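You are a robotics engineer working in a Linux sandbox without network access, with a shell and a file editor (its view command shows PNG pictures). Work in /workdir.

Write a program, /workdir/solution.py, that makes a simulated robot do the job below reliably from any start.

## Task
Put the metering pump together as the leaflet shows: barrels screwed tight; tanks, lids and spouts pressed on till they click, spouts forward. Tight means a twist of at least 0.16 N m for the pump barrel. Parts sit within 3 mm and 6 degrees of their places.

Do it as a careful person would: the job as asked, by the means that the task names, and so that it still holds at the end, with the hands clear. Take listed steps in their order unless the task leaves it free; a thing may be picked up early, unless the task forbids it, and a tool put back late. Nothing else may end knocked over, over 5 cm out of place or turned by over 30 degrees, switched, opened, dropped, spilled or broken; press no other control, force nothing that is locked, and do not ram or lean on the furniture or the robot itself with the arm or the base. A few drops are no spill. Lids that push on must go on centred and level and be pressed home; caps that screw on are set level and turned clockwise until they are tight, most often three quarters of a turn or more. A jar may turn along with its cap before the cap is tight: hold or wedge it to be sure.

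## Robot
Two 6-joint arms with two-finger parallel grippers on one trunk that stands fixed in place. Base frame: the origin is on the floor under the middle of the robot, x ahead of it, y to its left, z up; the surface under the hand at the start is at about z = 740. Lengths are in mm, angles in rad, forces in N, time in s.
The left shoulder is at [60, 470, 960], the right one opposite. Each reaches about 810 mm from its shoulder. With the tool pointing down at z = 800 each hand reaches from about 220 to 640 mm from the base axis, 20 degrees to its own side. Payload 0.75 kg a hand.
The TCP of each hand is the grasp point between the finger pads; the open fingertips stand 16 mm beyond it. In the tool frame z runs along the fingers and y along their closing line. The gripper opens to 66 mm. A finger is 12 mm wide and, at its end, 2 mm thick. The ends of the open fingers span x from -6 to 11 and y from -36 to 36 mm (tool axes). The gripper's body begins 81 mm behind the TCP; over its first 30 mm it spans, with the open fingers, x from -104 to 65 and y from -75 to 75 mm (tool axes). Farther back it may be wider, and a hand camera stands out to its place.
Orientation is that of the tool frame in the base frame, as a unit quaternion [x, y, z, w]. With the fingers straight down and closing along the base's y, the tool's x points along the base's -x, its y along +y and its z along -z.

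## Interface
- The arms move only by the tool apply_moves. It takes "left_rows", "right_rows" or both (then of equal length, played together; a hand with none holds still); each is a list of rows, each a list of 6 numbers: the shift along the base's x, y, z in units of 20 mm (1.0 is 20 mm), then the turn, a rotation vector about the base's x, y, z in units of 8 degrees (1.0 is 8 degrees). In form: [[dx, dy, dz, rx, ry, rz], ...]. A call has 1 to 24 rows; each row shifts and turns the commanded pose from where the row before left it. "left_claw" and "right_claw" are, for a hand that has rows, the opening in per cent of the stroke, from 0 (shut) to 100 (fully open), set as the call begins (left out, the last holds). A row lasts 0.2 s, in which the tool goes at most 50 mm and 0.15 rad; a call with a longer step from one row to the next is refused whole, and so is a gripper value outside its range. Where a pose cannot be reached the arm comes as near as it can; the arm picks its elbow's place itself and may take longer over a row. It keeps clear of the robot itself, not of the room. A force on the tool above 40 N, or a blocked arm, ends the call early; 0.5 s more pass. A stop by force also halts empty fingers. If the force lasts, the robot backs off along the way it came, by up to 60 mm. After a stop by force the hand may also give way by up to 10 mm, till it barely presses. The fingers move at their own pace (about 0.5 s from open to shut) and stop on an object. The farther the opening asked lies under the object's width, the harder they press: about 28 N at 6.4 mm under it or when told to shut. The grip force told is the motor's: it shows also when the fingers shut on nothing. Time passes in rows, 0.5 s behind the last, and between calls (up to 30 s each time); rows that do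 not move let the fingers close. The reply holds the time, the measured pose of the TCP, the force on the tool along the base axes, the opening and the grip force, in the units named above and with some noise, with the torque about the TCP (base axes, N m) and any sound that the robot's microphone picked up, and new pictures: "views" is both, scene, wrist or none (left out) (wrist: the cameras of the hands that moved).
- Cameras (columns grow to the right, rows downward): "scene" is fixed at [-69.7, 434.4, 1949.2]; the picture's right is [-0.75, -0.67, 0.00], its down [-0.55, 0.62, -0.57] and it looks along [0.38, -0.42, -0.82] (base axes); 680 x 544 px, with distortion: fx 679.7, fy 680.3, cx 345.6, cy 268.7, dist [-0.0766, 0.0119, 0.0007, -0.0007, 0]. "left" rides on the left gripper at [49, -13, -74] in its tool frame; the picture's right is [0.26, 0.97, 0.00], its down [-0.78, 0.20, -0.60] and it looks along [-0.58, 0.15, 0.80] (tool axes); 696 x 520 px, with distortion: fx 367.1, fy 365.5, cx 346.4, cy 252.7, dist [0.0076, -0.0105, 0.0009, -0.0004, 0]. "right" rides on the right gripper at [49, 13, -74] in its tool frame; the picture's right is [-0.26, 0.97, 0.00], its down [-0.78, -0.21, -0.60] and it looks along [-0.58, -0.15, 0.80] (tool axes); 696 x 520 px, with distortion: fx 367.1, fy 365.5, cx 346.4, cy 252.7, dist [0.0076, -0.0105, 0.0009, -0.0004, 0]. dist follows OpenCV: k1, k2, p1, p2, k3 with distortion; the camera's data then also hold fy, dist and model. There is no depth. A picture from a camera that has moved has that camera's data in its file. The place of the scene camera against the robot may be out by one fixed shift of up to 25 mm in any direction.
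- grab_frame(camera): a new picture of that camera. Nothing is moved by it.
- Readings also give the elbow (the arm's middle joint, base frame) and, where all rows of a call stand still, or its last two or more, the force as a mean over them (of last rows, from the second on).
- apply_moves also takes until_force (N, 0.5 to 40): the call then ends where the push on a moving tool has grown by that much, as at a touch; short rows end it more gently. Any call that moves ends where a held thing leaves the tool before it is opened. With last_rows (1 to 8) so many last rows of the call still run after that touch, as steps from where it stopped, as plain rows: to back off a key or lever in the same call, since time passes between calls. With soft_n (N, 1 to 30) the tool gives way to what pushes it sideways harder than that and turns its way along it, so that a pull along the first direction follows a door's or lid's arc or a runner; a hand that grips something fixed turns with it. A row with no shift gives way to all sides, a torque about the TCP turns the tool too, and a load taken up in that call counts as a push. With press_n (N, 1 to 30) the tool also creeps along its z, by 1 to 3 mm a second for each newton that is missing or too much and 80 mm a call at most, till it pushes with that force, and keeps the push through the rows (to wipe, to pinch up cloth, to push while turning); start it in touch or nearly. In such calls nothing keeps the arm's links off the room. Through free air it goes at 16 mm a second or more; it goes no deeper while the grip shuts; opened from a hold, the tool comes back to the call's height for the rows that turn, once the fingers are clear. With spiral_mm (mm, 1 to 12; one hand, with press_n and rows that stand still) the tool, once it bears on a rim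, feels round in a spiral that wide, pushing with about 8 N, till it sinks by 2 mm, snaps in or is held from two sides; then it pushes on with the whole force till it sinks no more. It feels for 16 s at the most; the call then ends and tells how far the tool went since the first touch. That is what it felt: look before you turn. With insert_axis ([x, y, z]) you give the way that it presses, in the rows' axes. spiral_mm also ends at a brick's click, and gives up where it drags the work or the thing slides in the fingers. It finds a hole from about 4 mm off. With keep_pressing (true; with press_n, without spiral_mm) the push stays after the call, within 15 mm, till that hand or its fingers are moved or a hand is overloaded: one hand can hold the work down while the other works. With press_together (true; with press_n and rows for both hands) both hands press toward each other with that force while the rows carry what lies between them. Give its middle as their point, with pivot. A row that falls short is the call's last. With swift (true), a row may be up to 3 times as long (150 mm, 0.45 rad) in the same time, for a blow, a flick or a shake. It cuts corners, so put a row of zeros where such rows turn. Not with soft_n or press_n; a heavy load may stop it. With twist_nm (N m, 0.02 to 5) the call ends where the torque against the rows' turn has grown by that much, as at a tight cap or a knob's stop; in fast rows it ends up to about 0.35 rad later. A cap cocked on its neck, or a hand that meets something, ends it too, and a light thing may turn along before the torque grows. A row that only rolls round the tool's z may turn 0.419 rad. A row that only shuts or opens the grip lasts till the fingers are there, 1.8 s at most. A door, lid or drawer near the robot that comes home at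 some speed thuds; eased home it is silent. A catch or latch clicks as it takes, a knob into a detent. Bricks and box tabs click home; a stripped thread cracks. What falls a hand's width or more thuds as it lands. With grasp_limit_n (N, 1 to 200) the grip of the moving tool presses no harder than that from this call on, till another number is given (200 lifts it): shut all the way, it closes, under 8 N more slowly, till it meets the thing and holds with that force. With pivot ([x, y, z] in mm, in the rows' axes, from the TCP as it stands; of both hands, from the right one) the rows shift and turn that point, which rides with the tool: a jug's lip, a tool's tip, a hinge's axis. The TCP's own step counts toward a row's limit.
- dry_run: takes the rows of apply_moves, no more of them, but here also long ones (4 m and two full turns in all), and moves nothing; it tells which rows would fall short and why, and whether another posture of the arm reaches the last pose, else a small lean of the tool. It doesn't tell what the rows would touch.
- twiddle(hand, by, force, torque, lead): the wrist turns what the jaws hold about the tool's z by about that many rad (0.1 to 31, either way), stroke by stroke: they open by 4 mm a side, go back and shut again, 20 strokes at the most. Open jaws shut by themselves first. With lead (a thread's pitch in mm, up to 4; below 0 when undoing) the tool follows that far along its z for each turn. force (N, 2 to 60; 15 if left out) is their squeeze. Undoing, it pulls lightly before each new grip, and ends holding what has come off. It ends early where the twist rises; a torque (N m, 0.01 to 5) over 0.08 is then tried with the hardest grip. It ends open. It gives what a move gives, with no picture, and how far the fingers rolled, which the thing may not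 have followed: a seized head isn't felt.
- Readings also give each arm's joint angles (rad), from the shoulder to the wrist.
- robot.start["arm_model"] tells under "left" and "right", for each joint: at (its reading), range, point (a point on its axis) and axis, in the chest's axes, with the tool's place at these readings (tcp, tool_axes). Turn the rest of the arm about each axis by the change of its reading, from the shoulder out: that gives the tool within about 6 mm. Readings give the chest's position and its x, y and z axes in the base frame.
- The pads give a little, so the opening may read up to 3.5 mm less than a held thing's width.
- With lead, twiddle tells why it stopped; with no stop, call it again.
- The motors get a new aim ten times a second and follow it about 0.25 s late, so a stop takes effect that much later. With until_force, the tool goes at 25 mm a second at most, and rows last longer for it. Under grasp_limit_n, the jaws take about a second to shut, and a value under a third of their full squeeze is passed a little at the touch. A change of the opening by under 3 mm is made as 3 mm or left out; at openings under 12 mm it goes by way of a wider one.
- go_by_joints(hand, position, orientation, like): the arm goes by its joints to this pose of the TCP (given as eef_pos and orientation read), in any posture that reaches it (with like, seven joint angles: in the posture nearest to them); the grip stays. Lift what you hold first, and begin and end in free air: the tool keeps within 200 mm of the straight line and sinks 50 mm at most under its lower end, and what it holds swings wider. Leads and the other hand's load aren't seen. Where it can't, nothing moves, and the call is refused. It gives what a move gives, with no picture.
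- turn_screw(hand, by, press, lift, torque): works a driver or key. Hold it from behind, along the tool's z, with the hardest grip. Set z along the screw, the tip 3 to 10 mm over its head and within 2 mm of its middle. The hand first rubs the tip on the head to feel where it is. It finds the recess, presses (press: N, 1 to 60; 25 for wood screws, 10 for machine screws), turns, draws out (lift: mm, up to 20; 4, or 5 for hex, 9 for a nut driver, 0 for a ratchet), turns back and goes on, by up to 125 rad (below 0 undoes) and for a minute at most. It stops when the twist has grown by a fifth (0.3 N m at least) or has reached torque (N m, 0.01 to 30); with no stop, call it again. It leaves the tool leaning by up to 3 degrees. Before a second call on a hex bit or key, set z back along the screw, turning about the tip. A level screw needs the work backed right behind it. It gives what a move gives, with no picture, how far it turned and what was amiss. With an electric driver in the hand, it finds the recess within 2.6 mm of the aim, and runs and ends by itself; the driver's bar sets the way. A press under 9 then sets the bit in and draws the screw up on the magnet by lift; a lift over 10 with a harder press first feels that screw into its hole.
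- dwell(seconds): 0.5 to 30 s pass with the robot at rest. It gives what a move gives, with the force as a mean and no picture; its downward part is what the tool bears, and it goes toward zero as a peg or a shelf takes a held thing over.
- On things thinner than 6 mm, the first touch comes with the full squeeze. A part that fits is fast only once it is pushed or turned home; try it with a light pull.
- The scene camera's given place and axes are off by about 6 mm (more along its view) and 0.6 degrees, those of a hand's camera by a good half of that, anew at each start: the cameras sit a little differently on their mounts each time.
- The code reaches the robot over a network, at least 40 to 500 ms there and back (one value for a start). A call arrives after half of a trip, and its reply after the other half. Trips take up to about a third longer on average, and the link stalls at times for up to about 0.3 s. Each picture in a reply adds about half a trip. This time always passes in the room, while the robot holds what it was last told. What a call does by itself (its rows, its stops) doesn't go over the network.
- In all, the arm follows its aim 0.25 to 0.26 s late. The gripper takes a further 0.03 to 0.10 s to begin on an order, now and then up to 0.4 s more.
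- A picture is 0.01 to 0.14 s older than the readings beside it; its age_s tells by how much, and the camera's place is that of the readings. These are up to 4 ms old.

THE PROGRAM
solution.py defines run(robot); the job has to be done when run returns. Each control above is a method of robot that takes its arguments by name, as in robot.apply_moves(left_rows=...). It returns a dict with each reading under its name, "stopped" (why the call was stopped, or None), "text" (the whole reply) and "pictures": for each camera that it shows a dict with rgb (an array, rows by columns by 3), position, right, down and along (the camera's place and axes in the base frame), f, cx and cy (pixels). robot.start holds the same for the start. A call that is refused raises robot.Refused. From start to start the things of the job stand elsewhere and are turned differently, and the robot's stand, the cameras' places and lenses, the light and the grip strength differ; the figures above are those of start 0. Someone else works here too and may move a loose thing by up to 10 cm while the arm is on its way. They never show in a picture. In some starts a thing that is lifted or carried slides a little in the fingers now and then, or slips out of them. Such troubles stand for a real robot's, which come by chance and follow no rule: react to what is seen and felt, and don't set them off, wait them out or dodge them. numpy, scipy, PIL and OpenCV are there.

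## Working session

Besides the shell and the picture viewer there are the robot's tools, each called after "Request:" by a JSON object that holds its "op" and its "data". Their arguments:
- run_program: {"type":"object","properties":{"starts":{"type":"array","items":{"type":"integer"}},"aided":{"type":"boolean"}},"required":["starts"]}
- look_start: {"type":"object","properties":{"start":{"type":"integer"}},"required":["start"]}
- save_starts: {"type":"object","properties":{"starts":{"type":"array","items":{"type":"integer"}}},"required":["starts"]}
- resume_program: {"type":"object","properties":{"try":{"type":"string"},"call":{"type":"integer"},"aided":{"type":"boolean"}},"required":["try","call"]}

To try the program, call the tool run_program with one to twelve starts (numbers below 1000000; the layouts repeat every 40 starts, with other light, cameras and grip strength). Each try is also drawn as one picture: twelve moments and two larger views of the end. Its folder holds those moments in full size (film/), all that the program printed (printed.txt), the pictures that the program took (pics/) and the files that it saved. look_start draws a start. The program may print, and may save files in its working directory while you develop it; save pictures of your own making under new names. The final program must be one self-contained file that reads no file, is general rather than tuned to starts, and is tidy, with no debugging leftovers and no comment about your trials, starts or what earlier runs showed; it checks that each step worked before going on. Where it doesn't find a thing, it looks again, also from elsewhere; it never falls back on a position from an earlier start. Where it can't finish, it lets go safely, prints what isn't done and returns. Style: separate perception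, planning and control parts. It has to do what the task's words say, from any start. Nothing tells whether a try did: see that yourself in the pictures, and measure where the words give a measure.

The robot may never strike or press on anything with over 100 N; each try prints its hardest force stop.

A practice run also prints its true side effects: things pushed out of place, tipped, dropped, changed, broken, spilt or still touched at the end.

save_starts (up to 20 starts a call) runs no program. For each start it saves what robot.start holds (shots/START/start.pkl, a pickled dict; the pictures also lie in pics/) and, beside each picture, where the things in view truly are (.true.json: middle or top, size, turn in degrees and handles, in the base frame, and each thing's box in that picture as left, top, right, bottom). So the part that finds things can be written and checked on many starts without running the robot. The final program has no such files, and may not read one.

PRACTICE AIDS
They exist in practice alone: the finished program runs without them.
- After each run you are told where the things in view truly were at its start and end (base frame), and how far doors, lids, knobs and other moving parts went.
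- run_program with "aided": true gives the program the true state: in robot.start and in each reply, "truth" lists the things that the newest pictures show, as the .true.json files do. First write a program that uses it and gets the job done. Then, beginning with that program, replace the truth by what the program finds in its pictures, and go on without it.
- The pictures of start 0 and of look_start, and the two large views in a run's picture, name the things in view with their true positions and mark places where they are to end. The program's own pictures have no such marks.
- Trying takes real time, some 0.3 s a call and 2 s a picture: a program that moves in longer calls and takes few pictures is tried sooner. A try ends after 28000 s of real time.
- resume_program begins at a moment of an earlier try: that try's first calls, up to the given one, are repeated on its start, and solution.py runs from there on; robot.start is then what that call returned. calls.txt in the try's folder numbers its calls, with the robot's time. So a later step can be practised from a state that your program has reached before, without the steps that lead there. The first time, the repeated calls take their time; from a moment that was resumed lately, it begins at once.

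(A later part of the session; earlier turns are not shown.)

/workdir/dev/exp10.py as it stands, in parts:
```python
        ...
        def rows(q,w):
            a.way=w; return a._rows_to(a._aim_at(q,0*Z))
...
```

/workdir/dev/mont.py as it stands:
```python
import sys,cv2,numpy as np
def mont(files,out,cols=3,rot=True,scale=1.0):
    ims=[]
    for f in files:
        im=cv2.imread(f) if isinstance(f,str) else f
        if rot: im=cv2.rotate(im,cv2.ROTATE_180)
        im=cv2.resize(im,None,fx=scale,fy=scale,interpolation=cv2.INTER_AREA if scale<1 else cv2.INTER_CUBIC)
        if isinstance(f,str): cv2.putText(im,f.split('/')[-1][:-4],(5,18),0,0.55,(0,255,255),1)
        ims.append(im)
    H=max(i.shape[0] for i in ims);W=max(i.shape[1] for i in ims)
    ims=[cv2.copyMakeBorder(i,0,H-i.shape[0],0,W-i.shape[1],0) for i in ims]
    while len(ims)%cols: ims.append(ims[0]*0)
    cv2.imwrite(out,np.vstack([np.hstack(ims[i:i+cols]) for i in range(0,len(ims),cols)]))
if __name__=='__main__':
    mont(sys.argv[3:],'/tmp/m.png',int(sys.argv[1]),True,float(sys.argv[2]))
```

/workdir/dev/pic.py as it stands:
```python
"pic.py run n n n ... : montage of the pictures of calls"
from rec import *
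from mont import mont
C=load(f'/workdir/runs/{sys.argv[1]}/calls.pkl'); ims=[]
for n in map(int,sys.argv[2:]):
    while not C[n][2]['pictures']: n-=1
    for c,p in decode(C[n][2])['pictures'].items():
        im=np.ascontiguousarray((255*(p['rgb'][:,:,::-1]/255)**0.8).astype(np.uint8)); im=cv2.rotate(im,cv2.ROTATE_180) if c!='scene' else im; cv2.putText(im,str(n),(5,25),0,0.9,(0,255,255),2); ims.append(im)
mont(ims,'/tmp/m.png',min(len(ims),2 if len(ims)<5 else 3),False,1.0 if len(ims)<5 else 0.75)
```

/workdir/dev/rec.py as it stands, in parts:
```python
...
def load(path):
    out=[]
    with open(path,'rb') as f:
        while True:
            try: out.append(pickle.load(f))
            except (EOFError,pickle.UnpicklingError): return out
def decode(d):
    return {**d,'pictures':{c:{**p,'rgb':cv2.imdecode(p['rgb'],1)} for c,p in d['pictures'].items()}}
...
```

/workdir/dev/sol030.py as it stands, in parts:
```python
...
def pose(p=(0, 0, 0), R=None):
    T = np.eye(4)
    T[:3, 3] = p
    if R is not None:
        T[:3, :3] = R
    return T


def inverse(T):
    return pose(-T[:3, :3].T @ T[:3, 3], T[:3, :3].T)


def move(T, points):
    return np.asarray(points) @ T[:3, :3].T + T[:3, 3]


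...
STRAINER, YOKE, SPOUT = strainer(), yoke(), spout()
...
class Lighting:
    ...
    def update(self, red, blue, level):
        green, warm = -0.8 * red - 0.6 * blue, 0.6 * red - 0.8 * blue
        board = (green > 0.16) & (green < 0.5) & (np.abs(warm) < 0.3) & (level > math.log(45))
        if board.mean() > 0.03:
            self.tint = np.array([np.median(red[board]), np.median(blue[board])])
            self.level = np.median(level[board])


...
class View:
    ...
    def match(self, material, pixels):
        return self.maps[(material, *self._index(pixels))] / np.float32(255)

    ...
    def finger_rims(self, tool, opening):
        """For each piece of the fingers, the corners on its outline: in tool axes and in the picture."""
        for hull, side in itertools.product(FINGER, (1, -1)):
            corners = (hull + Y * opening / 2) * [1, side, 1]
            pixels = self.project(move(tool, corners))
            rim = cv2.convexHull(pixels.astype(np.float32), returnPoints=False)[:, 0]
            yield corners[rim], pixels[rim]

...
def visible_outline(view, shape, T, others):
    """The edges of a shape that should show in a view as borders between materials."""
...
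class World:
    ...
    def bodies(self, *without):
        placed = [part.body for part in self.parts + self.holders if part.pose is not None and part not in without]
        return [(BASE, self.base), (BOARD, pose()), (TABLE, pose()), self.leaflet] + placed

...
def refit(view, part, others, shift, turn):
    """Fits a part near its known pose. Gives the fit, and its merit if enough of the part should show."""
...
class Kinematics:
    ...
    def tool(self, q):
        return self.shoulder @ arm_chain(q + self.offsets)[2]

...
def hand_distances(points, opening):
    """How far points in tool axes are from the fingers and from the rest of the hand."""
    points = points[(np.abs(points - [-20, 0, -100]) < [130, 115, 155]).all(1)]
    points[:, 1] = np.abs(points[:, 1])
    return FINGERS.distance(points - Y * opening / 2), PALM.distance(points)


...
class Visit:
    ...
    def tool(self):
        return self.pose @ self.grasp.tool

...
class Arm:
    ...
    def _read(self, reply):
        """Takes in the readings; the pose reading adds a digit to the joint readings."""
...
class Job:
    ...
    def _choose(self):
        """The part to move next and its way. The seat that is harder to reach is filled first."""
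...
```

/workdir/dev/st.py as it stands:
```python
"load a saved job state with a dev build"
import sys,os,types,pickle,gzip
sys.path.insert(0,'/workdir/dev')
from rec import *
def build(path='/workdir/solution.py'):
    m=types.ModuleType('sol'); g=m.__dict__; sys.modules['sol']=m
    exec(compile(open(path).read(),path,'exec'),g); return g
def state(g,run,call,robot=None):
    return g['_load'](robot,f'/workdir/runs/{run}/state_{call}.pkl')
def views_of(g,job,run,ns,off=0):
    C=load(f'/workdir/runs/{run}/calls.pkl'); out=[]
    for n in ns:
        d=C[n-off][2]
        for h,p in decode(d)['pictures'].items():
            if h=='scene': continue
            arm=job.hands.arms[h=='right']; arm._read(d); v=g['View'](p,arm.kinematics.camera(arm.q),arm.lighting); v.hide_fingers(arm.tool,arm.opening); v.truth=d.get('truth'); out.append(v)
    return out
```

Request:
{"op": "run_program", "data": {"starts": [41,42,43,44,47,48,49,55], "aided": true}}

```text
start 41: the program ran to its end; ended at 3081 s after 1313 calls; force stops 0; side effects: none; picture: runs/030_start41/film.png
truly, at the start (base frame, mm): strainer middle [476.0, -345.0, 767.0], turned -99.0 degrees; piston middle [370.0, -300.0, 795.0], turned 90.0 degrees; strainer middle [421.0, -389.0, 767.0], turned 26.0 degrees; piston middle [370.0, -360.0, 795.0], turned 90.0 degrees; yoke middle [470.0, 230.0, 770.0], turned -90.0 degrees; resin tank middle [610.0, 109.0, 797.0], turned 116.0 degrees; tank lid middle [571.0, 197.0, 759.0], turned -21.0 degrees; pump barrel middle [393.0, 98.0, 779.0], turned 16.0 degrees; spout middle [391.0, 163.0, 785.0], turned -144.0 degrees; hardener tank middle [608.0, -416.0, 797.0], turned -96.0 degrees; tank lid middle [530.0, -374.0, 759.0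], turned -91.0 degrees; pump barrel middle [632.0, -269.0, 779.0], turned 138.0 degrees; spout middle [543.0, 287.0, 785.0], turned 86.0 degrees; pump base middle [435.0, -100.0, 770.0], turned -90.0 degrees; green carrying board middle [470.0, -100.0, 751.0], turned -90.0 degrees
truly, at the end (base frame, mm): piston middle [417.0, -55.0, 836.0], turned 118.0 degrees; piston middle [417.0, -145.0, 836.0], turned 119.0 degrees; yoke middle [417.0, -100.0, 885.0], turned -90.0 degrees; resin tank middle [487.0, -55.0, 828.0], turned 86.0 degrees; tank lid middle [487.0, -55.0, 878.0], turned -98.0 degrees; pump barrel middle [417.0, -55.0, 809.0], turned -49.0 degrees; spout middle [346.0, -79.0, 815.0], turned -90.0 degrees; hardener tank middle [487.0, -145.0, 828.0], turned -52.0 degrees; tank lid middle [487.0, -145.0, 878.0], turned -61.0 degrees; pump barrel middle [417.0, -145.0, 809.0], turned -162.0 degrees; spout middle [346.0, -120.0, 815.0], turned -90.0 degrees; teal t-shirt middle [707.0, 568.0, 786.0], its own corners (two of the hem, then the upper outer ends) [[712.0, 596.0, 786.0], [614.0, 558.0, 741.0], [690.0, 594.0, 741.0], [780.0, 449.0, 741.0]], the middle of its top edge [695.0, 539.0, 747.0], 12% lying open
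Setback: the blue barrel slipped out of the fingers.
Setback: the spout is no longer where it was.
Setback: the left arm was stopped (stopped in row 14 (left hand): the held thing left the tool; the commanded pose is now the measured one).
Setback: the yoke slipped out of the fingers.
Setback: the left arm was stopped (stopped in row 8 (left hand): the held thing left the tool; the commanded pose is now the measured one).
Setback: the yoke slipped out of the fingers.
Setback: the left arm was stopped (out of reach).
Setback: the left arm was stopped (out of reach).
Setback: the left arm was stopped (out of reach).
Setback: the left arm was stopped (out of reach).
Setback: the spout is no longer where it was.
Setback: the spout cannot be brought to its place.
Setback: the spout cannot be brought to its place.
The metering pump is assembled.

start 42: the program ran to its end; ended at 2703 s after 1106 calls; force stops 0; side effects: none; picture: runs/030_start42/film.png
truly, at the start (base frame, mm): strainer middle [409.0, -164.0, 767.0], turned -113.0 degrees; piston middle [370.0, -150.0, 795.0], turned 90.0 degrees; strainer middle [614.0, -289.0, 767.0], turned 89.0 degrees; piston middle [370.0, -210.0, 795.0], turned 90.0 degrees; yoke middle [470.0, 380.0, 770.0], turned -90.0 degrees; resin tank middle [623.0, 222.0, 797.0], turned -147.0 degrees; tank lid middle [541.0, 389.0, 759.0], turned -13.0 degrees; pump barrel middle [398.0, 249.0, 779.0], turned 36.0 degrees; spout middle [364.0, 420.0, 785.0], turned -90.0 degrees; hardener tank middle [535.0, -118.0, 797.0], turned -46.0 degrees; tank lid middle [458.0, -339.0, 759.0], turned -51.0 degrees; pump barrel middle [509.0, -203.0, 779.0], turned -23.0 degrees; spout middle [385.0, 349.0, 785.0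], turned 37.0 degrees; pump base middle [435.0, 50.0, 770.0], turned -90.0 degrees; green carrying board middle [470.0, 50.0, 751.0], turned -90.0 degrees
truly, at the end (base frame, mm): piston middle [352.0, -119.0, 758.0], turned -60.0 degrees; piston middle [417.0, 5.0, 836.0], turned 91.0 degrees; yoke middle [470.0, 380.0, 770.0], turned -90.0 degrees; resin tank middle [487.0, 95.0, 828.0], turned -162.0 degrees; tank lid middle [487.0, 95.0, 878.0], turned -8.0 degrees; pump barrel middle [417.0, 95.0, 809.0], turned 37.0 degrees; spout middle [364.0, 420.0, 785.0], turned -90.0 degrees; hardener tank middle [487.0, 5.0, 828.0], turned -61.0 degrees; tank lid middle [487.0, 5.0, 878.0], turned -91.0 degrees; pump barrel middle [417.0, 5.0, 809.0], turned 23.0 degrees; spout middle [385.0, 349.0, 785.0], turned 37.0 degrees
Setback: the red lid is no longer where it was.
Setback: the blue lid slipped out of the fingers.
Setback: the red piston slipped out of the fingers.
Setback: the blue piston slipped out of the fingers.
Setback: the blue piston cannot be brought to its place.
Setback: the blue piston cannot be brought to its place.
Setback: the blue piston cannot be brought to its place.
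Setback: the blue piston cannot be brought to its place.
Setback: the blue piston cannot be brought to its place.
Setback: the blue piston cannot be brought to its place.
Setback: the blue piston cannot be brought to its place.
Setback: the blue piston cannot be brought to its place.
Setback: the blue piston cannot be brought to its place.
Setback: the blue piston cannot be brought to its place.
Setback: the blue piston cannot be brought to its place.
Setback: the blue piston cannot be brought to its place.
Setback: the blue piston cannot be brought to its place.
Setback: the blue piston cannot be brought to its place.
Setback: the blue piston cannot be brought to its place.
Setback: the blue piston cannot be brought to its place.
Setback: the blue piston cannot be brought to its place.
Setback: the blue piston cannot be brought to its place.
Setback: the blue piston cannot be brought to its place.
Setback: the blue piston cannot be brought to its place.
Setback: the blue piston cannot be brought to its place.
Setback: the blue piston cannot be brought to its place.
Giving up: the blue piston cannot be brought to its place.
Not mounted: blue piston, yoke, spout, spout.

start 43: the program ran to its end; ended at 1874 s after 839 calls; force stops 0; side effects: none; picture: runs/030_start43/film.png
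truly, at the start (base frame, mm): strainer middle [563.0, -119.0, 767.0], turned -152.0 degrees; piston middle [420.0, -150.0, 795.0], turned 90.0 degrees; strainer middle [564.0, -89.0, 767.0], turned -45.0 degrees; piston middle [420.0, -210.0, 795.0], turned 90.0 degrees; yoke middle [485.0, 374.0, 770.0], turned -95.0 degrees; resin tank middle [610.0, 260.0, 797.0], turned -90.0 degrees; tank lid middle [599.0, 380.0, 759.0], turned -112.0 degrees; pump barrel middle [407.0, 228.0, 779.0], turned 157.0 degrees; spout middle [694.0, 423.0, 785.0], turned 114.0 degrees; hardener tank middle [482.0, -219.0, 797.0], turned -51.0 degrees; tank lid middle [565.0, -262.0, 759.0], turned -152.0 degrees; pump barrel middle [486.0, -336.0, 779.0], turned -78.0 degrees; spout middle [402.0, 428.0, 785.0], turned -122.0 degrees; pump base middle [485.0, 50.0, 770.0], turned -90.0 degrees; green carrying board middle [520.0, 50.0, 751.0], turned -90.0 degrees; pump leaflet middle [819.0, 129.0, 873.0], turned -86.0 degrees
truly, at the end (base frame, mm): strainer middle [606.0, -29.0, 756.0], turned 128.0 degrees; piston middle [420.0, -150.0, 795.0], turned 90.0 degrees; strainer middle [537.0, 4.0, 797.0], turned 101.0 degrees; piston middle [420.0, -210.0, 795.0], turned 90.0 degrees; yoke middle [485.0, 374.0, 770.0], turned -95.0 degrees; resin tank middle [610.0, 260.0, 797.0], turned -90.0 degrees; tank lid middle [599.0, 380.0, 759.0], turned -112.0 degrees; pump barrel middle [467.0, 95.0, 809.0], turned 149.0 degrees; spout middle [694.0, 423.0, 785.0], turned 114.0 degrees; hardener tank middle [482.0, -219.0, 797.0], turned -51.0 degrees; tank lid middle [565.0, -262.0, 759.0], turned -152.0 degrees; pump barrel middle [467.0, 5.0, 809.0], turned -63.0 degrees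; spout middle [402.0, 428.0, 785.0], turned -122.0 degrees
Setback: the strainer slipped out of the fingers.
Setback: the strainer slipped out of the fingers.
Setback: the strainer cannot be brought to its place.
Setback: the strainer cannot be brought to its place.
Setback: the strainer cannot be brought to its place.
Setback: the strainer cannot be brought to its place.
Setback: the strainer cannot be brought to its place.
Setback: the strainer cannot be brought to its place.
Setback: the strainer cannot be brought to its place.
Setback: the strainer cannot be brought to its place.
Setback: the strainer cannot be brought to its place.
Setback: the strainer cannot be brought to its place.
Setback: the strainer cannot be brought to its place.
Setback: the strainer cannot be brought to its place.
Setback: the strainer cannot be brought to its place.
Setback: the strainer cannot be brought to its place.
Setback: the strainer cannot be brought to its place.
Setback: the strainer cannot be brought to its place.
Setback: the strainer cannot be brought to its place.
Setback: the strainer cannot be brought to its place.
Setback: the strainer cannot be brought to its place.
Setback: the strainer cannot be brought to its place.
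Setback: the strainer cannot be brought to its place.
Setback: the strainer cannot be brought to its place.
Setback: the strainer cannot be brought to its place.
Setback: the strainer cannot be brought to its place.
Giving up: the strainer cannot be brought to its place.
Not mounted: strainer, resin tank, hardener tank, blue lid, red lid, blue piston, red piston, yoke, spout, spout.

start 44: the program ran to its end; ended at 6811 s after 2963 calls; force stops 0; side effects: none; picture: runs/030_start44/film.png
truly, at the start (base frame, mm): strainer middle [555.0, -265.0, 767.0], turned 143.0 degrees; piston middle [370.0, -100.0, 795.0], turned 90.0 degrees; strainer middle [594.0, -256.0, 767.0], turned 145.0 degrees; piston middle [370.0, -160.0, 795.0], turned 90.0 degrees; yoke middle [529.0, 481.0, 770.0], turned -48.0 degrees; resin tank middle [400.0, 273.0, 797.0], turned -27.0 degrees; tank lid middle [557.0, 346.0, 759.0], turned 78.0 degrees; pump barrel middle [686.0, 292.0, 757.0], turned 85.0 degrees; spout middle [396.0, 494.0, 785.0], turned -108.0 degrees; hardener tank middle [615.0, -63.0, 797.0], turned -28.0 degrees; tank lid middle [649.0, -199.0, 756.0], turned 131.0 degrees; pump barrel middle [563.0, -202.0, 779.0], turned 71.0 degrees; spout middle [440.0, 345.0, 785.0], turned 98.0 degrees; pump base middle [435.0, 100.0, 770.0], turned -90.0 degrees; green carrying board middle [470.0, 100.0, 751.0], turned -90.0 degrees
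truly, at the end (base frame, mm): piston middle [418.0, 145.0, 836.0], turned 105.0 degrees; piston middle [418.0, 55.0, 836.0], turned -118.0 degrees; yoke middle [418.0, 101.0, 885.0], turned -90.0 degrees; resin tank middle [488.0, 145.0, 828.0], turned -28.0 degrees; tank lid middle [488.0, 145.0, 878.0], turned 63.0 degrees; pump barrel middle [418.0, 145.0, 809.0], turned 28.0 degrees; spout middle [306.0, 119.0, 762.0], turned -91.0 degrees; hardener tank middle [488.0, 55.0, 828.0], turned -12.0 degrees; tank lid middle [488.0, 55.0, 878.0], turned 149.0 degrees; pump barrel middle [418.0, 55.0, 809.0], turned 74.0 degrees; spout middle [347.0, 80.0, 815.0], turned -90.0 degrees
Setback: the red barrel slipped out of the fingers.
Setback: the blue barrel did not go home.
Setback: the strainer slipped out of the fingers.
Setback: the red piston slipped out of the fingers.
Setback: the spout slipped out of the fingers.
Setback: the spout was not found.
Setback: the spout was not found.
Setback: the spout was not found.
Setback: the spout was not found.
Setback: the spout was not found.
Setback: the spout was not found.
Setback: the spout was not found.
Setback: the spout was not found.
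Setback: the spout was not found.
Setback: the spout was not found.
Setback: the spout was not found.
Setback: the spout was not found.
Setback: the spout was not found.
Setback: the spout was not found.
Setback: the spout was not found.
Setback: the spout was not found.
Setback: the spout was not found.
Setback: the spout was not found.
Setback: the spout was not found.
Setback: the spout was not found.
Setback: the spout was not found.
Giving up: the spout was not found.
Not mounted: spout.

start 47: the program ran to its end; ended at 7661 s after 2904 calls; force stops 0; side effects: none; picture: runs/030_start47/film.png
truly, at the start (base frame, mm): strainer middle [546.0, -376.0, 767.0], turned -170.0 degrees; piston middle [420.0, -200.0, 795.0], turned 90.0 degrees; strainer middle [515.0, -136.0, 767.0], turned 125.0 degrees; piston middle [420.0, -260.0, 795.0], turned 90.0 degrees; yoke middle [520.0, 368.0, 770.0], turned -74.0 degrees; resin tank middle [630.0, 188.0, 797.0], turned 96.0 degrees; tank lid middle [642.0, 397.0, 759.0], turned 52.0 degrees; pump barrel middle [518.0, 177.0, 779.0], turned -44.0 degrees; spout middle [668.0, 316.0, 785.0], turned -76.0 degrees; hardener tank middle [625.0, -179.0, 797.0], turned -104.0 degrees; tank lid middle [602.0, -348.0, 759.0], turned -178.0 degrees; pump barrel middle [531.0, -297.0, 779.0], turned 172.0 degrees; spout middle [491.0, 256.0, 785.0], turned 25.0 degrees; pump base middle [485.0, 0.0, 770.0], turned -90.0 degrees; green carrying board middle [520.0, 0.0, 751.0], turned -90.0 degrees
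truly, at the end (base frame, mm): piston middle [467.0, -46.0, 836.0], turned 102.0 degrees; yoke middle [467.0, -1.0, 885.0], turned -90.0 degrees; resin tank middle [537.0, 45.0, 828.0], turned -135.0 degrees; pump barrel middle [467.0, 45.0, 809.0], turned -99.0 degrees; spout middle [680.0, 274.0, 752.0], turned -117.0 degrees; hardener tank middle [537.0, -45.0, 828.0], turned -88.0 degrees; pump barrel middle [467.0, -45.0, 809.0], turned -173.0 degrees; spout middle [396.0, -21.0, 815.0], turned -90.0 degrees
Setback: the red barrel is no longer where it was.
Setback: the blue barrel slipped out of the fingers.
Setback: the resin tank slipped out of the fingers.
Setback: the resin tank did not go in.
Setback: something is in the way to the spout.
Setback: the spout was not found.
Setback: the spout was not found.
Setback: the spout cannot be brought to its place.
Setback: the spout cannot be brought to its place.
Setback: the spout was not found.
Setback: the spout was not found.
Setback: the spout was not found.
Setback: the spout was not found.
Setback: the spout was not found.
Setback: the spout cannot be brought to its place.
Setback: the spout was not found.
Setback: the spout was not found.
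Setback: the spout cannot be brought to its place.
Setback: the spout was not found.
Setback: the spout was not found.
Setback: the spout was not found.
Setback: the spout was not found.
Setback: the spout cannot be brought to its place.
Setback: the spout cannot be brought to its place.
Setback: the spout cannot be brought to its place.
Setback: the spout cannot be brought to its place.
Giving up: the spout cannot be brought to its place.
Not mounted: spout.

start 48: the program ran to its end; ended at 2912 s after 1295 calls; force stops 0; side effects: none; picture: runs/030_start48/film.png
truly, at the start (base frame, mm): strainer middle [586.0, -241.0, 767.0], turned -167.0 degrees; piston middle [520.0, -250.0, 795.0], turned 90.0 degrees; strainer middle [657.0, -402.0, 767.0], turned -49.0 degrees; piston middle [520.0, -310.0, 795.0], turned 90.0 degrees; yoke middle [734.0, 344.0, 770.0], turned 167.0 degrees; resin tank middle [543.0, 153.0, 797.0], turned -144.0 degrees; tank lid middle [604.0, 247.0, 759.0], turned -127.0 degrees; pump barrel middle [725.0, 147.0, 779.0], turned 52.0 degrees; spout middle [768.0, 217.0, 785.0], turned 100.0 degrees; hardener tank middle [609.0, -309.0, 797.0], turned 36.0 degrees; tank lid middle [581.0, -386.0, 759.0], turned 171.0 degrees; pump barrel middle [772.0, -303.0, 779.0], turned -44.0 degrees; spout middle [594.0, 328.0, 785.0], turned -120.0 degrees; pump base middle [585.0, -50.0, 770.0], turned -90.0 degrees; green carrying board middle [620.0, -50.0, 751.0], turned -90.0 degrees
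truly, at the end (base frame, mm): piston middle [568.0, -5.0, 836.0], turned 46.0 degrees; piston middle [568.0, -95.0, 836.0], turned 77.0 degrees; yoke middle [569.0, -51.0, 885.0], turned 90.0 degrees; resin tank middle [638.0, -5.0, 828.0], turned 76.0 degrees; tank lid middle [638.0, -5.0, 878.0], turned 143.0 degrees; pump barrel middle [568.0, -5.0, 809.0], turned 83.0 degrees; spout middle [497.0, -30.0, 815.0], turned -88.0 degrees; hardener tank middle [638.0, -95.0, 828.0], turned 4.0 degrees; tank lid middle [638.0, -95.0, 878.0], turned 38.0 degrees; pump barrel middle [568.0, -95.0, 810.0], turned -119.0 degrees; spout middle [497.0, -70.0, 815.0], turned -90.0 degrees
Setback: the blue barrel slipped out of the fingers.
Setback: a place is out of the left arm's reach.
Setback: the red lid slipped out of the fingers.
Setback: the spout slipped out of the fingers.
Setback: the spout cannot be brought to its place.
Setback: the spout cannot be brought to its place.
Setback: the spout has slid in the fingers.
Setback: the spout has slid in the fingers.
The metering pump is assembled.

start 49: the program ran to its end; ended at 2098 s after 1008 calls; force stops 0; side effects: none; picture: runs/030_start49/film.png
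truly, at the start (base frame, mm): strainer middle [493.0, -216.0, 767.0], turned -179.0 degrees; piston middle [470.0, -250.0, 795.0], turned 90.0 degrees; strainer middle [504.0, -397.0, 767.0], turned -29.0 degrees; piston middle [470.0, -310.0, 795.0], turned 90.0 degrees; yoke middle [579.0, 312.0, 770.0], turned -84.0 degrees; resin tank middle [681.0, 122.0, 797.0], turned -21.0 degrees; tank lid middle [707.0, 323.0, 759.0], turned -11.0 degrees; pump barrel middle [514.0, 122.0, 779.0], turned 59.0 degrees; spout middle [464.0, 320.0, 785.0], turned -90.0 degrees; hardener tank middle [593.0, -313.0, 797.0], turned 175.0 degrees; tank lid middle [630.0, -382.0, 759.0], turned 176.0 degrees; pump barrel middle [715.0, -389.0, 779.0], turned -172.0 degrees; spout middle [511.0, 246.0, 785.0], turned -172.0 degrees; pump base middle [535.0, -50.0, 770.0], turned -90.0 degrees; green carrying board middle [570.0, -50.0, 751.0], turned -90.0 degrees
truly, at the end (base frame, mm): piston middle [517.0, -5.0, 836.0], turned 30.0 degrees; piston middle [517.0, -95.0, 836.0], turned 105.0 degrees; yoke middle [516.0, -51.0, 885.0], turned -90.0 degrees; resin tank middle [587.0, -5.0, 828.0], turned -35.0 degrees; tank lid middle [587.0, -5.0, 878.0], turned 4.0 degrees; pump barrel middle [517.0, -5.0, 809.0], turned 55.0 degrees; spout middle [446.0, -30.0, 815.0], turned -90.0 degrees; hardener tank middle [587.0, -95.0, 828.0], turned 153.0 degrees; tank lid middle [587.0, -95.0, 878.0], turned 176.0 degrees; pump barrel middle [517.0, -95.0, 809.0], turned -135.0 degrees; spout middle [446.0, -71.0, 815.0], turned -90.0 degrees
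Setback: the blue barrel is no longer where it was.
Setback: the blue barrel slipped out of the fingers.
Setback: the strainer is no longer where it was.
The metering pump is assembled.

start 55: the program ran to its end; ended at 3201 s after 1195 calls; force stops 0; side effects: none; picture: runs/030_start55/film.png
truly, at the start (base frame, mm): strainer middle [526.0, -303.0, 767.0], turned 102.0 degrees; piston middle [370.0, -250.0, 795.0], turned 90.0 degrees; strainer middle [626.0, -367.0, 767.0], turned 64.0 degrees; piston middle [370.0, -310.0, 795.0], turned 90.0 degrees; yoke middle [430.0, 336.0, 770.0], turned 104.0 degrees; resin tank middle [628.0, 132.0, 797.0], turned -3.0 degrees; tank lid middle [566.0, 313.0, 759.0], turned 36.0 degrees; pump barrel middle [472.0, 142.0, 779.0], turned -92.0 degrees; spout middle [366.0, 358.0, 785.0], turned 173.0 degrees; hardener tank middle [579.0, -431.0, 797.0], turned -157.0 degrees; tank lid middle [508.0, -210.0, 759.0], turned 25.0 degrees; pump barrel middle [493.0, -444.0, 779.0], turned -150.0 degrees; spout middle [563.0, 193.0, 785.0], turned 155.0 degrees; pump base middle [435.0, -50.0, 770.0], turned -90.0 degrees; green carrying board middle [470.0, -50.0, 751.0], turned -90.0 degrees
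truly, at the end (base frame, mm): piston middle [504.0, -55.0, 787.0], turned -65.0 degrees; piston middle [370.0, -310.0, 795.0], turned 90.0 degrees; yoke middle [430.0, 336.0, 770.0], turned 104.0 degrees; resin tank middle [487.0, -5.0, 828.0], turned -18.0 degrees; tank lid middle [487.0, -5.0, 878.0], turned -24.0 degrees; pump barrel middle [417.0, -5.0, 809.0], turned -76.0 degrees; spout middle [366.0, 358.0, 785.0], turned 173.0 degrees; hardener tank middle [487.0, -95.0, 828.0], turned -109.0 degrees; tank lid middle [487.0, -95.0, 878.0], turned 10.0 degrees; pump barrel middle [417.0, -95.0, 809.0], turned -90.0 degrees; spout middle [563.0, 193.0, 785.0], turned 155.0 degrees
Setback: the blue piston slipped out of the fingers.
Setback: the blue piston was not found.
Setback: the blue piston cannot be brought to its place.
Setback: the blue piston cannot be brought to its place.
Setback: the blue piston cannot be brought to its place.
Setback: the blue piston cannot be brought to its place.
Setback: the blue piston cannot be brought to its place.
Setback: the blue piston cannot be brought to its place.
Setback: the blue piston cannot be brought to its place.
Setback: the blue piston cannot be brought to its place.
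Setback: the blue piston cannot be brought to its place.
Setback: the blue piston cannot be brought to its place.
Setback: the blue piston cannot be brought to its place.
Setback: the blue piston cannot be brought to its place.
Setback: the blue piston cannot be brought to its place.
Setback: the blue piston cannot be brought to its place.
Setback: the blue piston cannot be brought to its place.
Setback: the blue piston cannot be brought to its place.
Setback: the blue piston cannot be brought to its place.
Setback: the blue piston cannot be brought to its place.
Setback: the blue piston cannot be brought to its place.
Setback: the blue piston cannot be brought to its place.
Setback: the blue piston cannot be brought to its place.
Setback: the blue piston cannot be brought to its place.
Setback: the blue piston cannot be brought to its place.
Setback: the blue piston cannot be brought to its place.
Giving up: the blue piston cannot be brought to its place.
Not mounted: blue piston, red piston, yoke, spout, spout.
```

```bash
cd /workdir; n=$(grep -n "in the way" runs/030_start47/log.txt | head -1 | cut -d: -f1); sed -n "$((n-16)),$((n+30))p" runs/030_start47/log.txt | cut -c1-210; grep -E "TEST DROP" runs/030_start4[1-8]/log.txt runs/030_start55/log.txt | cut -c10-120
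```

```text
[1234]     lower -1.3 [0.4  0.22 1.99] [-4.4  5.5  6.5] 
[1235]     press 4 [ 0.64 -0.15  1.71] [-4.87  6.72  9.03] 
[1236]     press 8 [ 0.87 -0.17  1.83] [-1.89 -0.02 11.87] 
[1237]     press 12 [ 0.88 -0.19  1.52] [-4.57  4.46 15.51] 
[1238]     press 16 [ 0.44 -0.04  0.45] [-8.08 11.62 18.47] snap
[1242]       TRUTH spout [183, 316, 35] foot 0.0 tilt 0 yaw -76; spout [-89, -21, 65] foot 30.0 tilt 0 yaw -90
[1249]    base 0.65 189 [-0.22 -0.34  0.37  0.05 -0.02  0.02]
[1249]    base 0.8 256 [-0.66 -0.15  0.23 -0.03  0.02 -0.09]
[1249]    base 0.87 190 [-0.98  0.    0.4   0.03 -0.02 -0.19]
[1249]    base 0.79 255 [-1.06 -0.36  0.37  0.02  0.   -0.06]
[1249]    spout turn -0.0 0.67 251 4
[1249] ===== spout 1 5.7 [('left', 25, 20, [202, 321, -1]), ('left', 25, 20, [75, 240, 0]), ('left', 35, 20, [75, 240, 0]), ('left', 35, 20, [-66, 20, 29])]
      t=2625 real=3060 cpu=205
[1251]    refit spout 0.36 0.39 90 True [ 0.15 -0.38 -0.15 -0.09 -0.11  0.01]
[1254]    refit spout 0.46 0.53 110 True [ 0.4  -0.2  -0.34 -0.2   0.12 -0.25]
[1257]    reached [-0.94  7.89 -6.44  0.33  0.1   0.15]
[1258] TROUBLE something is in the way to the spout
      t=2651 real=3079 cpu=206
[1261]       TRUTH spout [195, 274, 2] foot -10.0 tilt 87 yaw -117
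[1267]   found spout 0.23
[1302]   found spout 0.41
[1311]   found spout 0.24
[1346]   found spout 0.25
[1346] TROUBLE the spout was not found
      t=2894 real=3308 cpu=244
[1354]   found spout 0.35
[1362]   found spout 0.25
[1396]   found spout 0.36
[1404]   found spout 0.15
[1440]   found spout 0.35
[1448]   found spout 0.2
[1448] TROUBLE the spout was not found
      t=3189 real=3606 cpu=289
[1456]   found spout 0.29
[1464]   found spout 0.32
[1472]   found spout 0.21
[1506]   found spout 0.32
[1515]   found spout 0.34
[1523]   found spout 0.34
[1523] TROUBLE the spout cannot be brought to its place
      t=3420 real=3823 cpu=347
[1531]   found spout 0.25
[1565]   found spout 0.31
[1574]   found spout 0.32
[1582]   found spout 0.29
[1582] TROUBLE the spout cannot be brought to its place
      t=3612 real=4045 cpu=400
start41/log.txt:[113] TEST DROP blue barrel [-29.49 154.5  140.88]
start42/log.txt:[607] TEST DROP blue lid [ 91.28 134.18 148.91]
start42/log.txt:[668] TEST DROP red piston [ -23.59 -137.86  161.46]
start42/log.txt:[741] TEST DROP blue piston [-61.05 -33.15 130.16]
start43/log.txt:[483] TEST DROP strainer [  51.36 -101.49  133.58]
start43/log.txt:[517] TEST DROP strainer [ 51.05 -45.01 132.67]
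start44/log.txt:[112] TEST DROP red barrel [  50.19 -145.38  144.54]
start44/log.txt:[716] TEST DROP strainer [  57.3  -267.49  148.56]
start44/log.txt:[974] TEST DROP red piston [ -35.64 -157.18  155.6 ]
start44/log.txt:[1187] TEST DROP spout [-64.62  20.48  82.51]
start47/log.txt:[260] TEST DROP blue barrel [-5.25 90.38 76.03]
start47/log.txt:[656] TEST DROP resin tank [ 55.84 118.48 129.64]
start48/log.txt:[113] TEST DROP blue barrel [-81.79 157.57 232.91]
start48/log.txt:[848] TEST DROP red lid [ 57.59 -81.8  178.48]
start48/log.txt:[1098] TEST DROP spout [ 28.71 229.06 124.06]
start55/log.txt:[620] TEST DROP blue piston [-10.53 -35.93 166.57]
```

```bash
cd /workdir/dev; cat > calls.py <<'E'
"calls.py run hand a b"
from rec import *
run,h,a,b=sys.argv[1:5]
C=load(f'/workdir/runs/{run}/calls.pkl')
for n in range(int(a),int(b)+1):
    c=C[n]; d=c[2]; rows=np.array(c[1].get(h+'_rows',[[0]*6]))
    print(n,len(rows),rows.sum(0)*[20,20,20,8,8,8],d[h+'_eef_pos'],d[h+'_wrist_force'],d[h+'_gripper_width'],[d[h+'_joint angles'][k] for k in (0,1,3,4,5,6)],[l[-90:] for l in d['text'].split('\n') if 'reach' in l or 'heard' in l or 'stopped' in l])
E
python calls.py 030_start47 left 1251 1259; python pic.py 030_start47 1251 1254 1261 1265
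```

```text
1251 1 [0. 0. 0. 0. 0. 0.] [650.6, 349.4, 933.8] [-0.9, -0.5, 2.1] 65.8 [0.127, 0.805, 0.771, 0.23, 1.346, -0.67] []
1252 2 [0. 0. 0. 0. 0. 0.] [650.4, 349.5, 933.9] [-16.5, 1.0, -2.9] 28.8 [0.127, 0.805, 0.771, 0.23, 1.347, -0.67] []
1253 9 [ 15.84  -0.55 -96.5   -6.36  -6.16   1.32] [667.0, 350.5, 842.0] [3.8, -1.0, 3.7] 28.8 [0.093, 0.85, 1.038, 0.401, 0.939, -0.845] []
1254 1 [0. 0. 0. 0. 0. 0.] [666.9, 350.8, 841.1] [4.5, -0.3, 3.2] 28.8 [0.093, 0.85, 1.042, 0.401, 0.935, -0.845] []
1255 3 [ 5.14 -5.17  6.19 -0.33 -0.85 -0.58] [669.9, 347.0, 843.9] [-14.2, 1.2, 0.3] 28.8 [0.098, 0.853, 1.026, 0.403, 0.935, -0.845] []
1256 8 [ 20.88 -16.8  -59.62   0.11  -0.07   0.33] [690.5, 320.7, 795.4] [-16.8, -0.3, 6.6] 29.2 [0.134, 1.026, 0.864, 0.414, 0.902, -0.824] []
1257 7 [ -0.34   9.91 -16.83   0.5    0.94   0.26] [689.6, 336.2, 772.5] [-15.6, 1.5, 5.7] 28.8 [0.115, 1.063, 0.859, 0.401, 0.894, -0.836] []
1258 12 [-20.79  11.67  91.01  -0.5   -1.76  -0.36] [666.8, 348.5, 836.4] [16.6, -2.8, -3.0] 28.8 [0.096, 0.862, 1.033, 0.401, 0.939, -0.845] []
1259 9 [-57.61  25.04 137.45   6.9    6.93  -0.85] [617.0, 372.5, 980.5] [12.6, -1.3, 0.4] 28.8 [0.093, 0.623, 0.942, 0.236, 1.372, -0.698] []
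```

View /tmp/m.png

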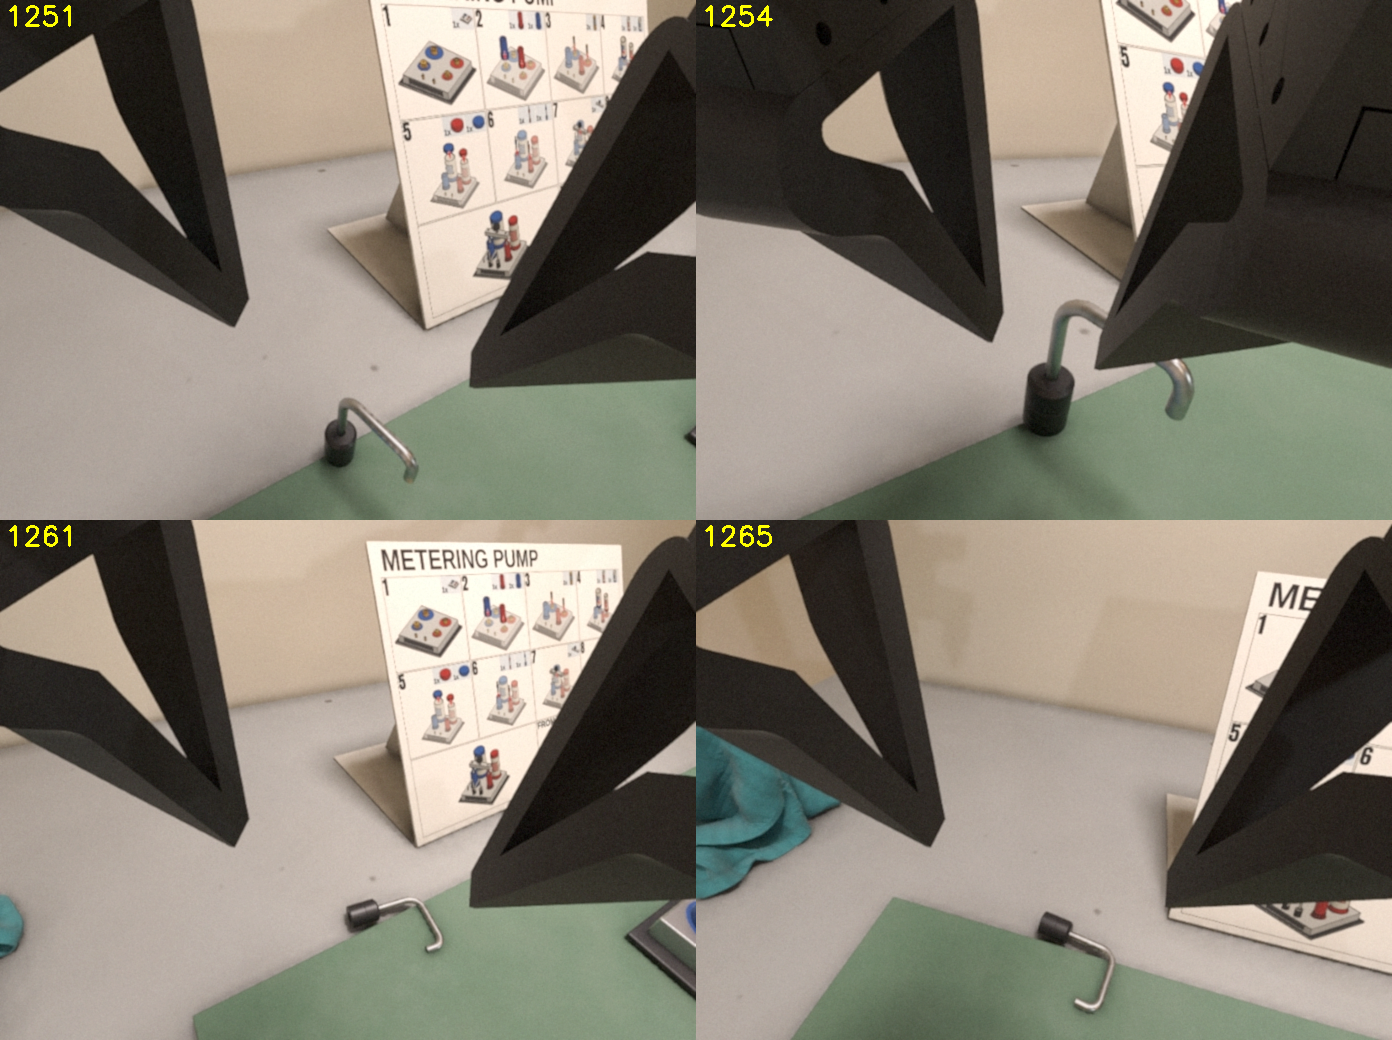

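```bash
cd /workdir; python - <<'E'
import glob,re,numpy as np
np.set_printoptions(precision=1,suppress=True,linewidth=200)
R=[]
for f in sorted(glob.glob('runs/02[79]*/log.txt')+glob.glob('runs/030*/log.txt')):
    last=''
    for l in open(f):
        if '=====' in l: last=l[:110].strip()
        m=re.match(r'\[(\d+)\]\s+reached \[(.*)\]',l)
        if m:
            v=np.array(m[2].split(),float); R.append(v)
            if np.hypot(*v[:2])>3 or abs(v[2])>5: print(f[5:-8],m[1],v,last[12:])
R=np.array(R); print(len(R),np.percentile(np.hypot(R[:,0],R[:,1]),[50,80,90,95,99]),np.percentile(abs(R[:,2]),[50,80,90,95,99]))
E
```

```text
027_start13 73 [ 5.2  1.2 14.1  0.6 -1.6 -0. ] ed barrel -1 16.6 [('right', -130, 28.5, [223, -195, 3]), ('right', -130, 28.5, [70, -286, 16]), (
029_start17 803 [-1.8  3.1 15.6  0.1  0.6 -0.1] red piston -1 8.4 [('right', 100, 12, [-55, -259, 24]), ('right', 100, 12, [-18, -45, 40])]
029_start33 833 [ 3.6  2.8  6.9  0.1 -0.2 -0. ] blue piston 1 6.1 [('right', 80, 12, [-25, -198, 10]), ('right', 80, 12, [-18, 44, 40])]
029_start38 250 [ 3.3  0.1  2.6  0.4 -0.6 -0.3] red barrel -1 13.9 [('right', 110, 28.5, [225, -231, 5]), ('right', 110, 28.5, [55, -290, 16]), ('
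029_start5 827 [ 0.6 -0.2 12.5 -0.  -0.1  0.1] red piston -1 15.1 [('right', 110, 12, [-124, -226, 9]), ('right', 110, 12, [117, -275, 6]), ('rig
030_start42 689 [-1.4 -2.9 -1.8 -0.2 -0.   0.2] red piston -1 0.3 [('right', 20, 12, [-24, -137, 0]), ('right', 20, 12, [-18, -44, 40])]
030_start47 519 [ 3.3  1.7  0.6 -0.1 -0.4  0.2] strainer 1 2.4 [('right', 0, 12, [61, -376, 0]), ('right', 0, 12, [-117, -96, 0]), ('left', 20, 12
030_start47 1257 [-0.9  7.9 -6.4  0.3  0.1  0.1]  spout 1 5.7 [('left', 25, 20, [202, 321, -1]), ('left', 25, 20, [75, 240, 0]), ('left', 35, 20, [
030_start55 379 [ 3.9  0.2  1.4  0.  -0.3  0.3] strainer -1 0.0 [('right', 0, 12, [89, -253, 0]), ('right', 0, 12, [52, -45, 29])]
393 [0.8 1.5 1.9 2.2 3.7] [0.6 1.2 1.8 2.6 6.5]
```

```bash
cd /workdir/dev; cat > /tmp/t2.py <<'E'
import sys; sys.path.insert(0,'/workdir/dev')
from st import *
g=build(); globals().update({k:v for k,v in g.items() if not k.startswith('__')}); run='030_start47'
job=state(g,run,1249)
part,way=job._choose(); v=way.visits[0]; gr=v.grasp
print(way.cost,gr.opening,gr.back,gr.tool,part.pose)
for s in np.linspace(0,1,13):
    T=gr.tool@pose(gr.back*s); print(round(s,2),np.round(hand_distances(move(inverse(T),SPOUT.shape.surface),gr.opening),1))
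arm=v.arm
V=views_of(g,job,run,[1254])[0]
fit,m=refit(V,part,job.world.bodies(part),[6,6,.8],[.7,.7,4]); print(fit.pose,m)
im=V.rgb[:,:,::-1].copy(); im=cv2.resize(im,None,fx=3,fy=3,interpolation=cv2.INTER_CUBIC)
o=visible_outline(V,SPOUT.shape,fit.pose,job.world.bodies(part))
for p in o.pixels: cv2.circle(im,tuple(np.rint(p*3+1).astype(int).tolist()),1,(0,0,255),-1)
for _,px in V.finger_rims(arm.tool,arm.opening): cv2.polylines(im,[np.rint(px*3+1).astype(np.int32)],True,(0,255,255),1)
cv2.imwrite('/tmp/m.png',cv2.rotate(im[150:900,500:1500],cv2.ROTATE_180))
C=load(f'/workdir/runs/{run}/calls.pkl')
for n in (1254,1255,1256,1257):
    arm._read(C[n][2]); print(n,move(inverse(fit.pose@gr.tool),arm.tool[:3,3]))
print([t for t in C[1254][2]['truth'] if t['name']=='spout'])
E
OMP_NUM_THREADS=1 timeout 500 python -u /tmp/t2.py
```

```text
5.6620366764294925 29.0 [ -0.  -0. -70.] [[ 0.91 -0.   -0.42  1.33]
 [-0.   -1.    0.   -0.  ]
 [-0.42  0.   -0.91 24.76]
 [ 0.    0.    0.    1.  ]] [[ -0.71  -0.7    0.   202.3 ]
 [  0.7   -0.71  -0.   321.07]
 [  0.     0.     1.    -1.08]
 [  0.     0.     0.     1.  ]]
0.0 [ 4.6 42.9]
0.08 [ 4.6 48.7]
0.17 [ 4.5 54.5]
0.25 [ 4.5 60.4]
0.33 [ 6.3 66.2]
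0.42 [10.5 72. ]
0.5 [10.8 77.9]
0.58 [10.7 83.7]
0.67 [10.6 89.5]
0.75 [10.5 95.4]
0.83 [ 11.3 101.2]
0.92 [ 13.8 107. ]
1.0 [ 18.9 112.9]
[[ -0.71  -0.7    0.   202.7 ]
 [  0.7   -0.71   0.   320.86]
 [ -0.     0.     1.    -1.42]
 [  0.     0.     0.     1.  ]] 0.46010207154151345
1254 [  3.98  -0.08 -70.12]
1255 [ -1.63  -0.74 -70.61]
1256 [-11.63  -5.5  -12.5 ]
1257 [8.34 4.98 3.19]
[{'name': 'spout', 'centre': [668.0, 316.0, 785.0], 'size': [20.0, 62.0, 70.0], 'yaw': -76.0, 'tilt': 0, 'foot_top_z': [750.0, 820.0]}, {'name': 'spout', 'centre': [396.0, -21.0, 815.0], 'size': [20.0, 62.0, 70.0], 'yaw': -90.0, 'tilt': 0, 'foot_top_z': [780.0, 850.0]}]
```

View /tmp/m.png

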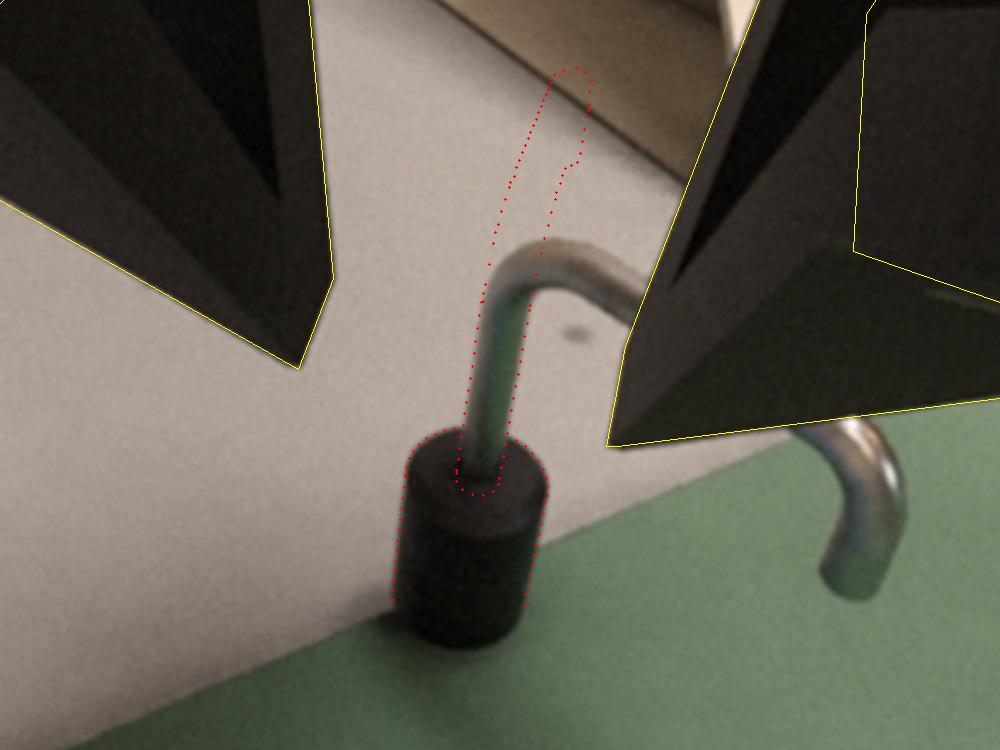

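```bash
cd /workdir; grep -n "found spout" runs/030_start47/log.txt | head -5; for s in 42 43 44 55; do n=$(grep -nE "cannot be brought|was not found" runs/030_start$s/log.txt | head -1 | cut -d: -f1); echo == $s; sed -n "$((n-8)),$((n+6))p" runs/030_start$s/log.txt | grep -v "t=" | cut -c1-150; done
```

```text
27:[63]   found spout 0.52
28:[72]   found spout 0.48
29:[80]   found spout 0.49
30:[80]   found spout 0.38
31:[88]   found spout 0.35
== 42
[739]   -->  1 [-18.34  45.1   40.28] 0.7
[739]    aside [-49.33  14.7   72.4 ]
[741] TEST DROP blue piston [-61.05 -33.15 130.16]
[744] TROUBLE the blue piston slipped out of the fingers
[748]       TRUTH piston [-83, -169, 8] foot -7.0 tilt 93 yaw -60
[754]   found blue piston 0.39
[766]   found blue piston 0.62
[766] TROUBLE the blue piston cannot be brought to its place
[774]   found blue piston 0.53
[782]   found blue piston 0.62
[782] TROUBLE the blue piston cannot be brought to its place
[790]   found blue piston 0.53
== 43
[643]     lower 6.6 [0.15 1.56 6.67] [-9.7 -5.9  3.7] 
[644]     lower 4.6 [0.23 1.86 4.51] [-12.4  -9.6   3.3] 
[645]     lower 2.6 [0.2  1.61 1.78] [-12.9  -8.3   4.5] 
[646]     lower 0.6 [0.4  1.69 1.27] [-14.7 -10.7   6. ] 
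[647]     lower -1.4 [0.51 2.14 1.28] [-7.5 -7.1  5.5] 
[648]     lower -3.4 [0.56 2.31 1.03] [-11.3  -9.5   6.9] 
[652]       TRUTH strainer [52, -46, 47] foot 30.0 tilt 0 yaw 101
[652]    refit strainer 0.7 0.76 56 True [ 0.27  2.02 -0.23 -0.11 -0.32 -0.  ]
[652] TROUBLE the strainer cannot be brought to its place
[661]   found strainer 0.67
[661] TROUBLE the strainer cannot be brought to its place
[669]   found strainer 0.61
[669] TROUBLE the strainer cannot be brought to its place
== 44
[1187] TEST DROP spout [-64.62  20.48  82.51]
[1190] TROUBLE the spout slipped out of the fingers
[1193]       TRUTH spout [-129, 19, 12] foot -31.0 tilt 67 yaw -91
[1199]   found spout 0.06
[1233]   found spout 0.13
[1269]   found spout 0.36
[1277]   found spout 0.22
[1277] TROUBLE the spout was not found
[1286]   found spout 0.07
[1320]   found spout 0.08
[1357]   found spout 0.3
[1365]   found spout 0.21
[1365] TROUBLE the spout was not found
== 55
[619]    aside [ 0.   0.  72.4]
[620] TEST DROP blue piston [-10.53 -35.93 166.57]
[623] TROUBLE the blue piston slipped out of the fingers
[626]       TRUTH piston [69, -5, 37] foot 23.0 tilt 94 yaw -65
[632]   found blue piston 0.27
[667]   found blue piston 0.17
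[702]   found blue piston 0.22
[702] TROUBLE the blue piston was not found
[711]   found blue piston 0.27
[746]   found blue piston 0.49
[755]   found blue piston 0.55
[755] TROUBLE the blue piston cannot be brought to its place
```

```bash
cd /workdir/dev; cat > /tmp/mm.py <<'E'
import sys; sys.path.insert(0,'/workdir/dev')
from rec import *
from mont import mont
ims=[]
for a in sys.argv[1:]:
    run,ns=a.split(':'); C=load(f'/workdir/runs/{run}/calls.pkl')
    for n in map(int,ns.split(',')):
        while not C[n][2]['pictures']: n-=1
        for c,p in decode(C[n][2])['pictures'].items():
            im=np.ascontiguousarray((255*(p['rgb'][:,:,::-1]/255)**0.8).astype(np.uint8)); im=cv2.rotate(im,cv2.ROTATE_180) if c!='scene' else im; cv2.putText(im,run[-2:]+':'+str(n),(5,25),0,0.9,(0,255,255),2); ims.append(im)
mont(ims,'/tmp/m.png',min(len(ims),2 if len(ims)<5 else 3),False,1.0 if len(ims)<5 else 0.75)
E
cp /tmp/mm.py pics.py; python pics.py 030_start42:762 030_start43:659 030_start44:1273,1277 030_start55:751,755
```

```text
(no output)
```

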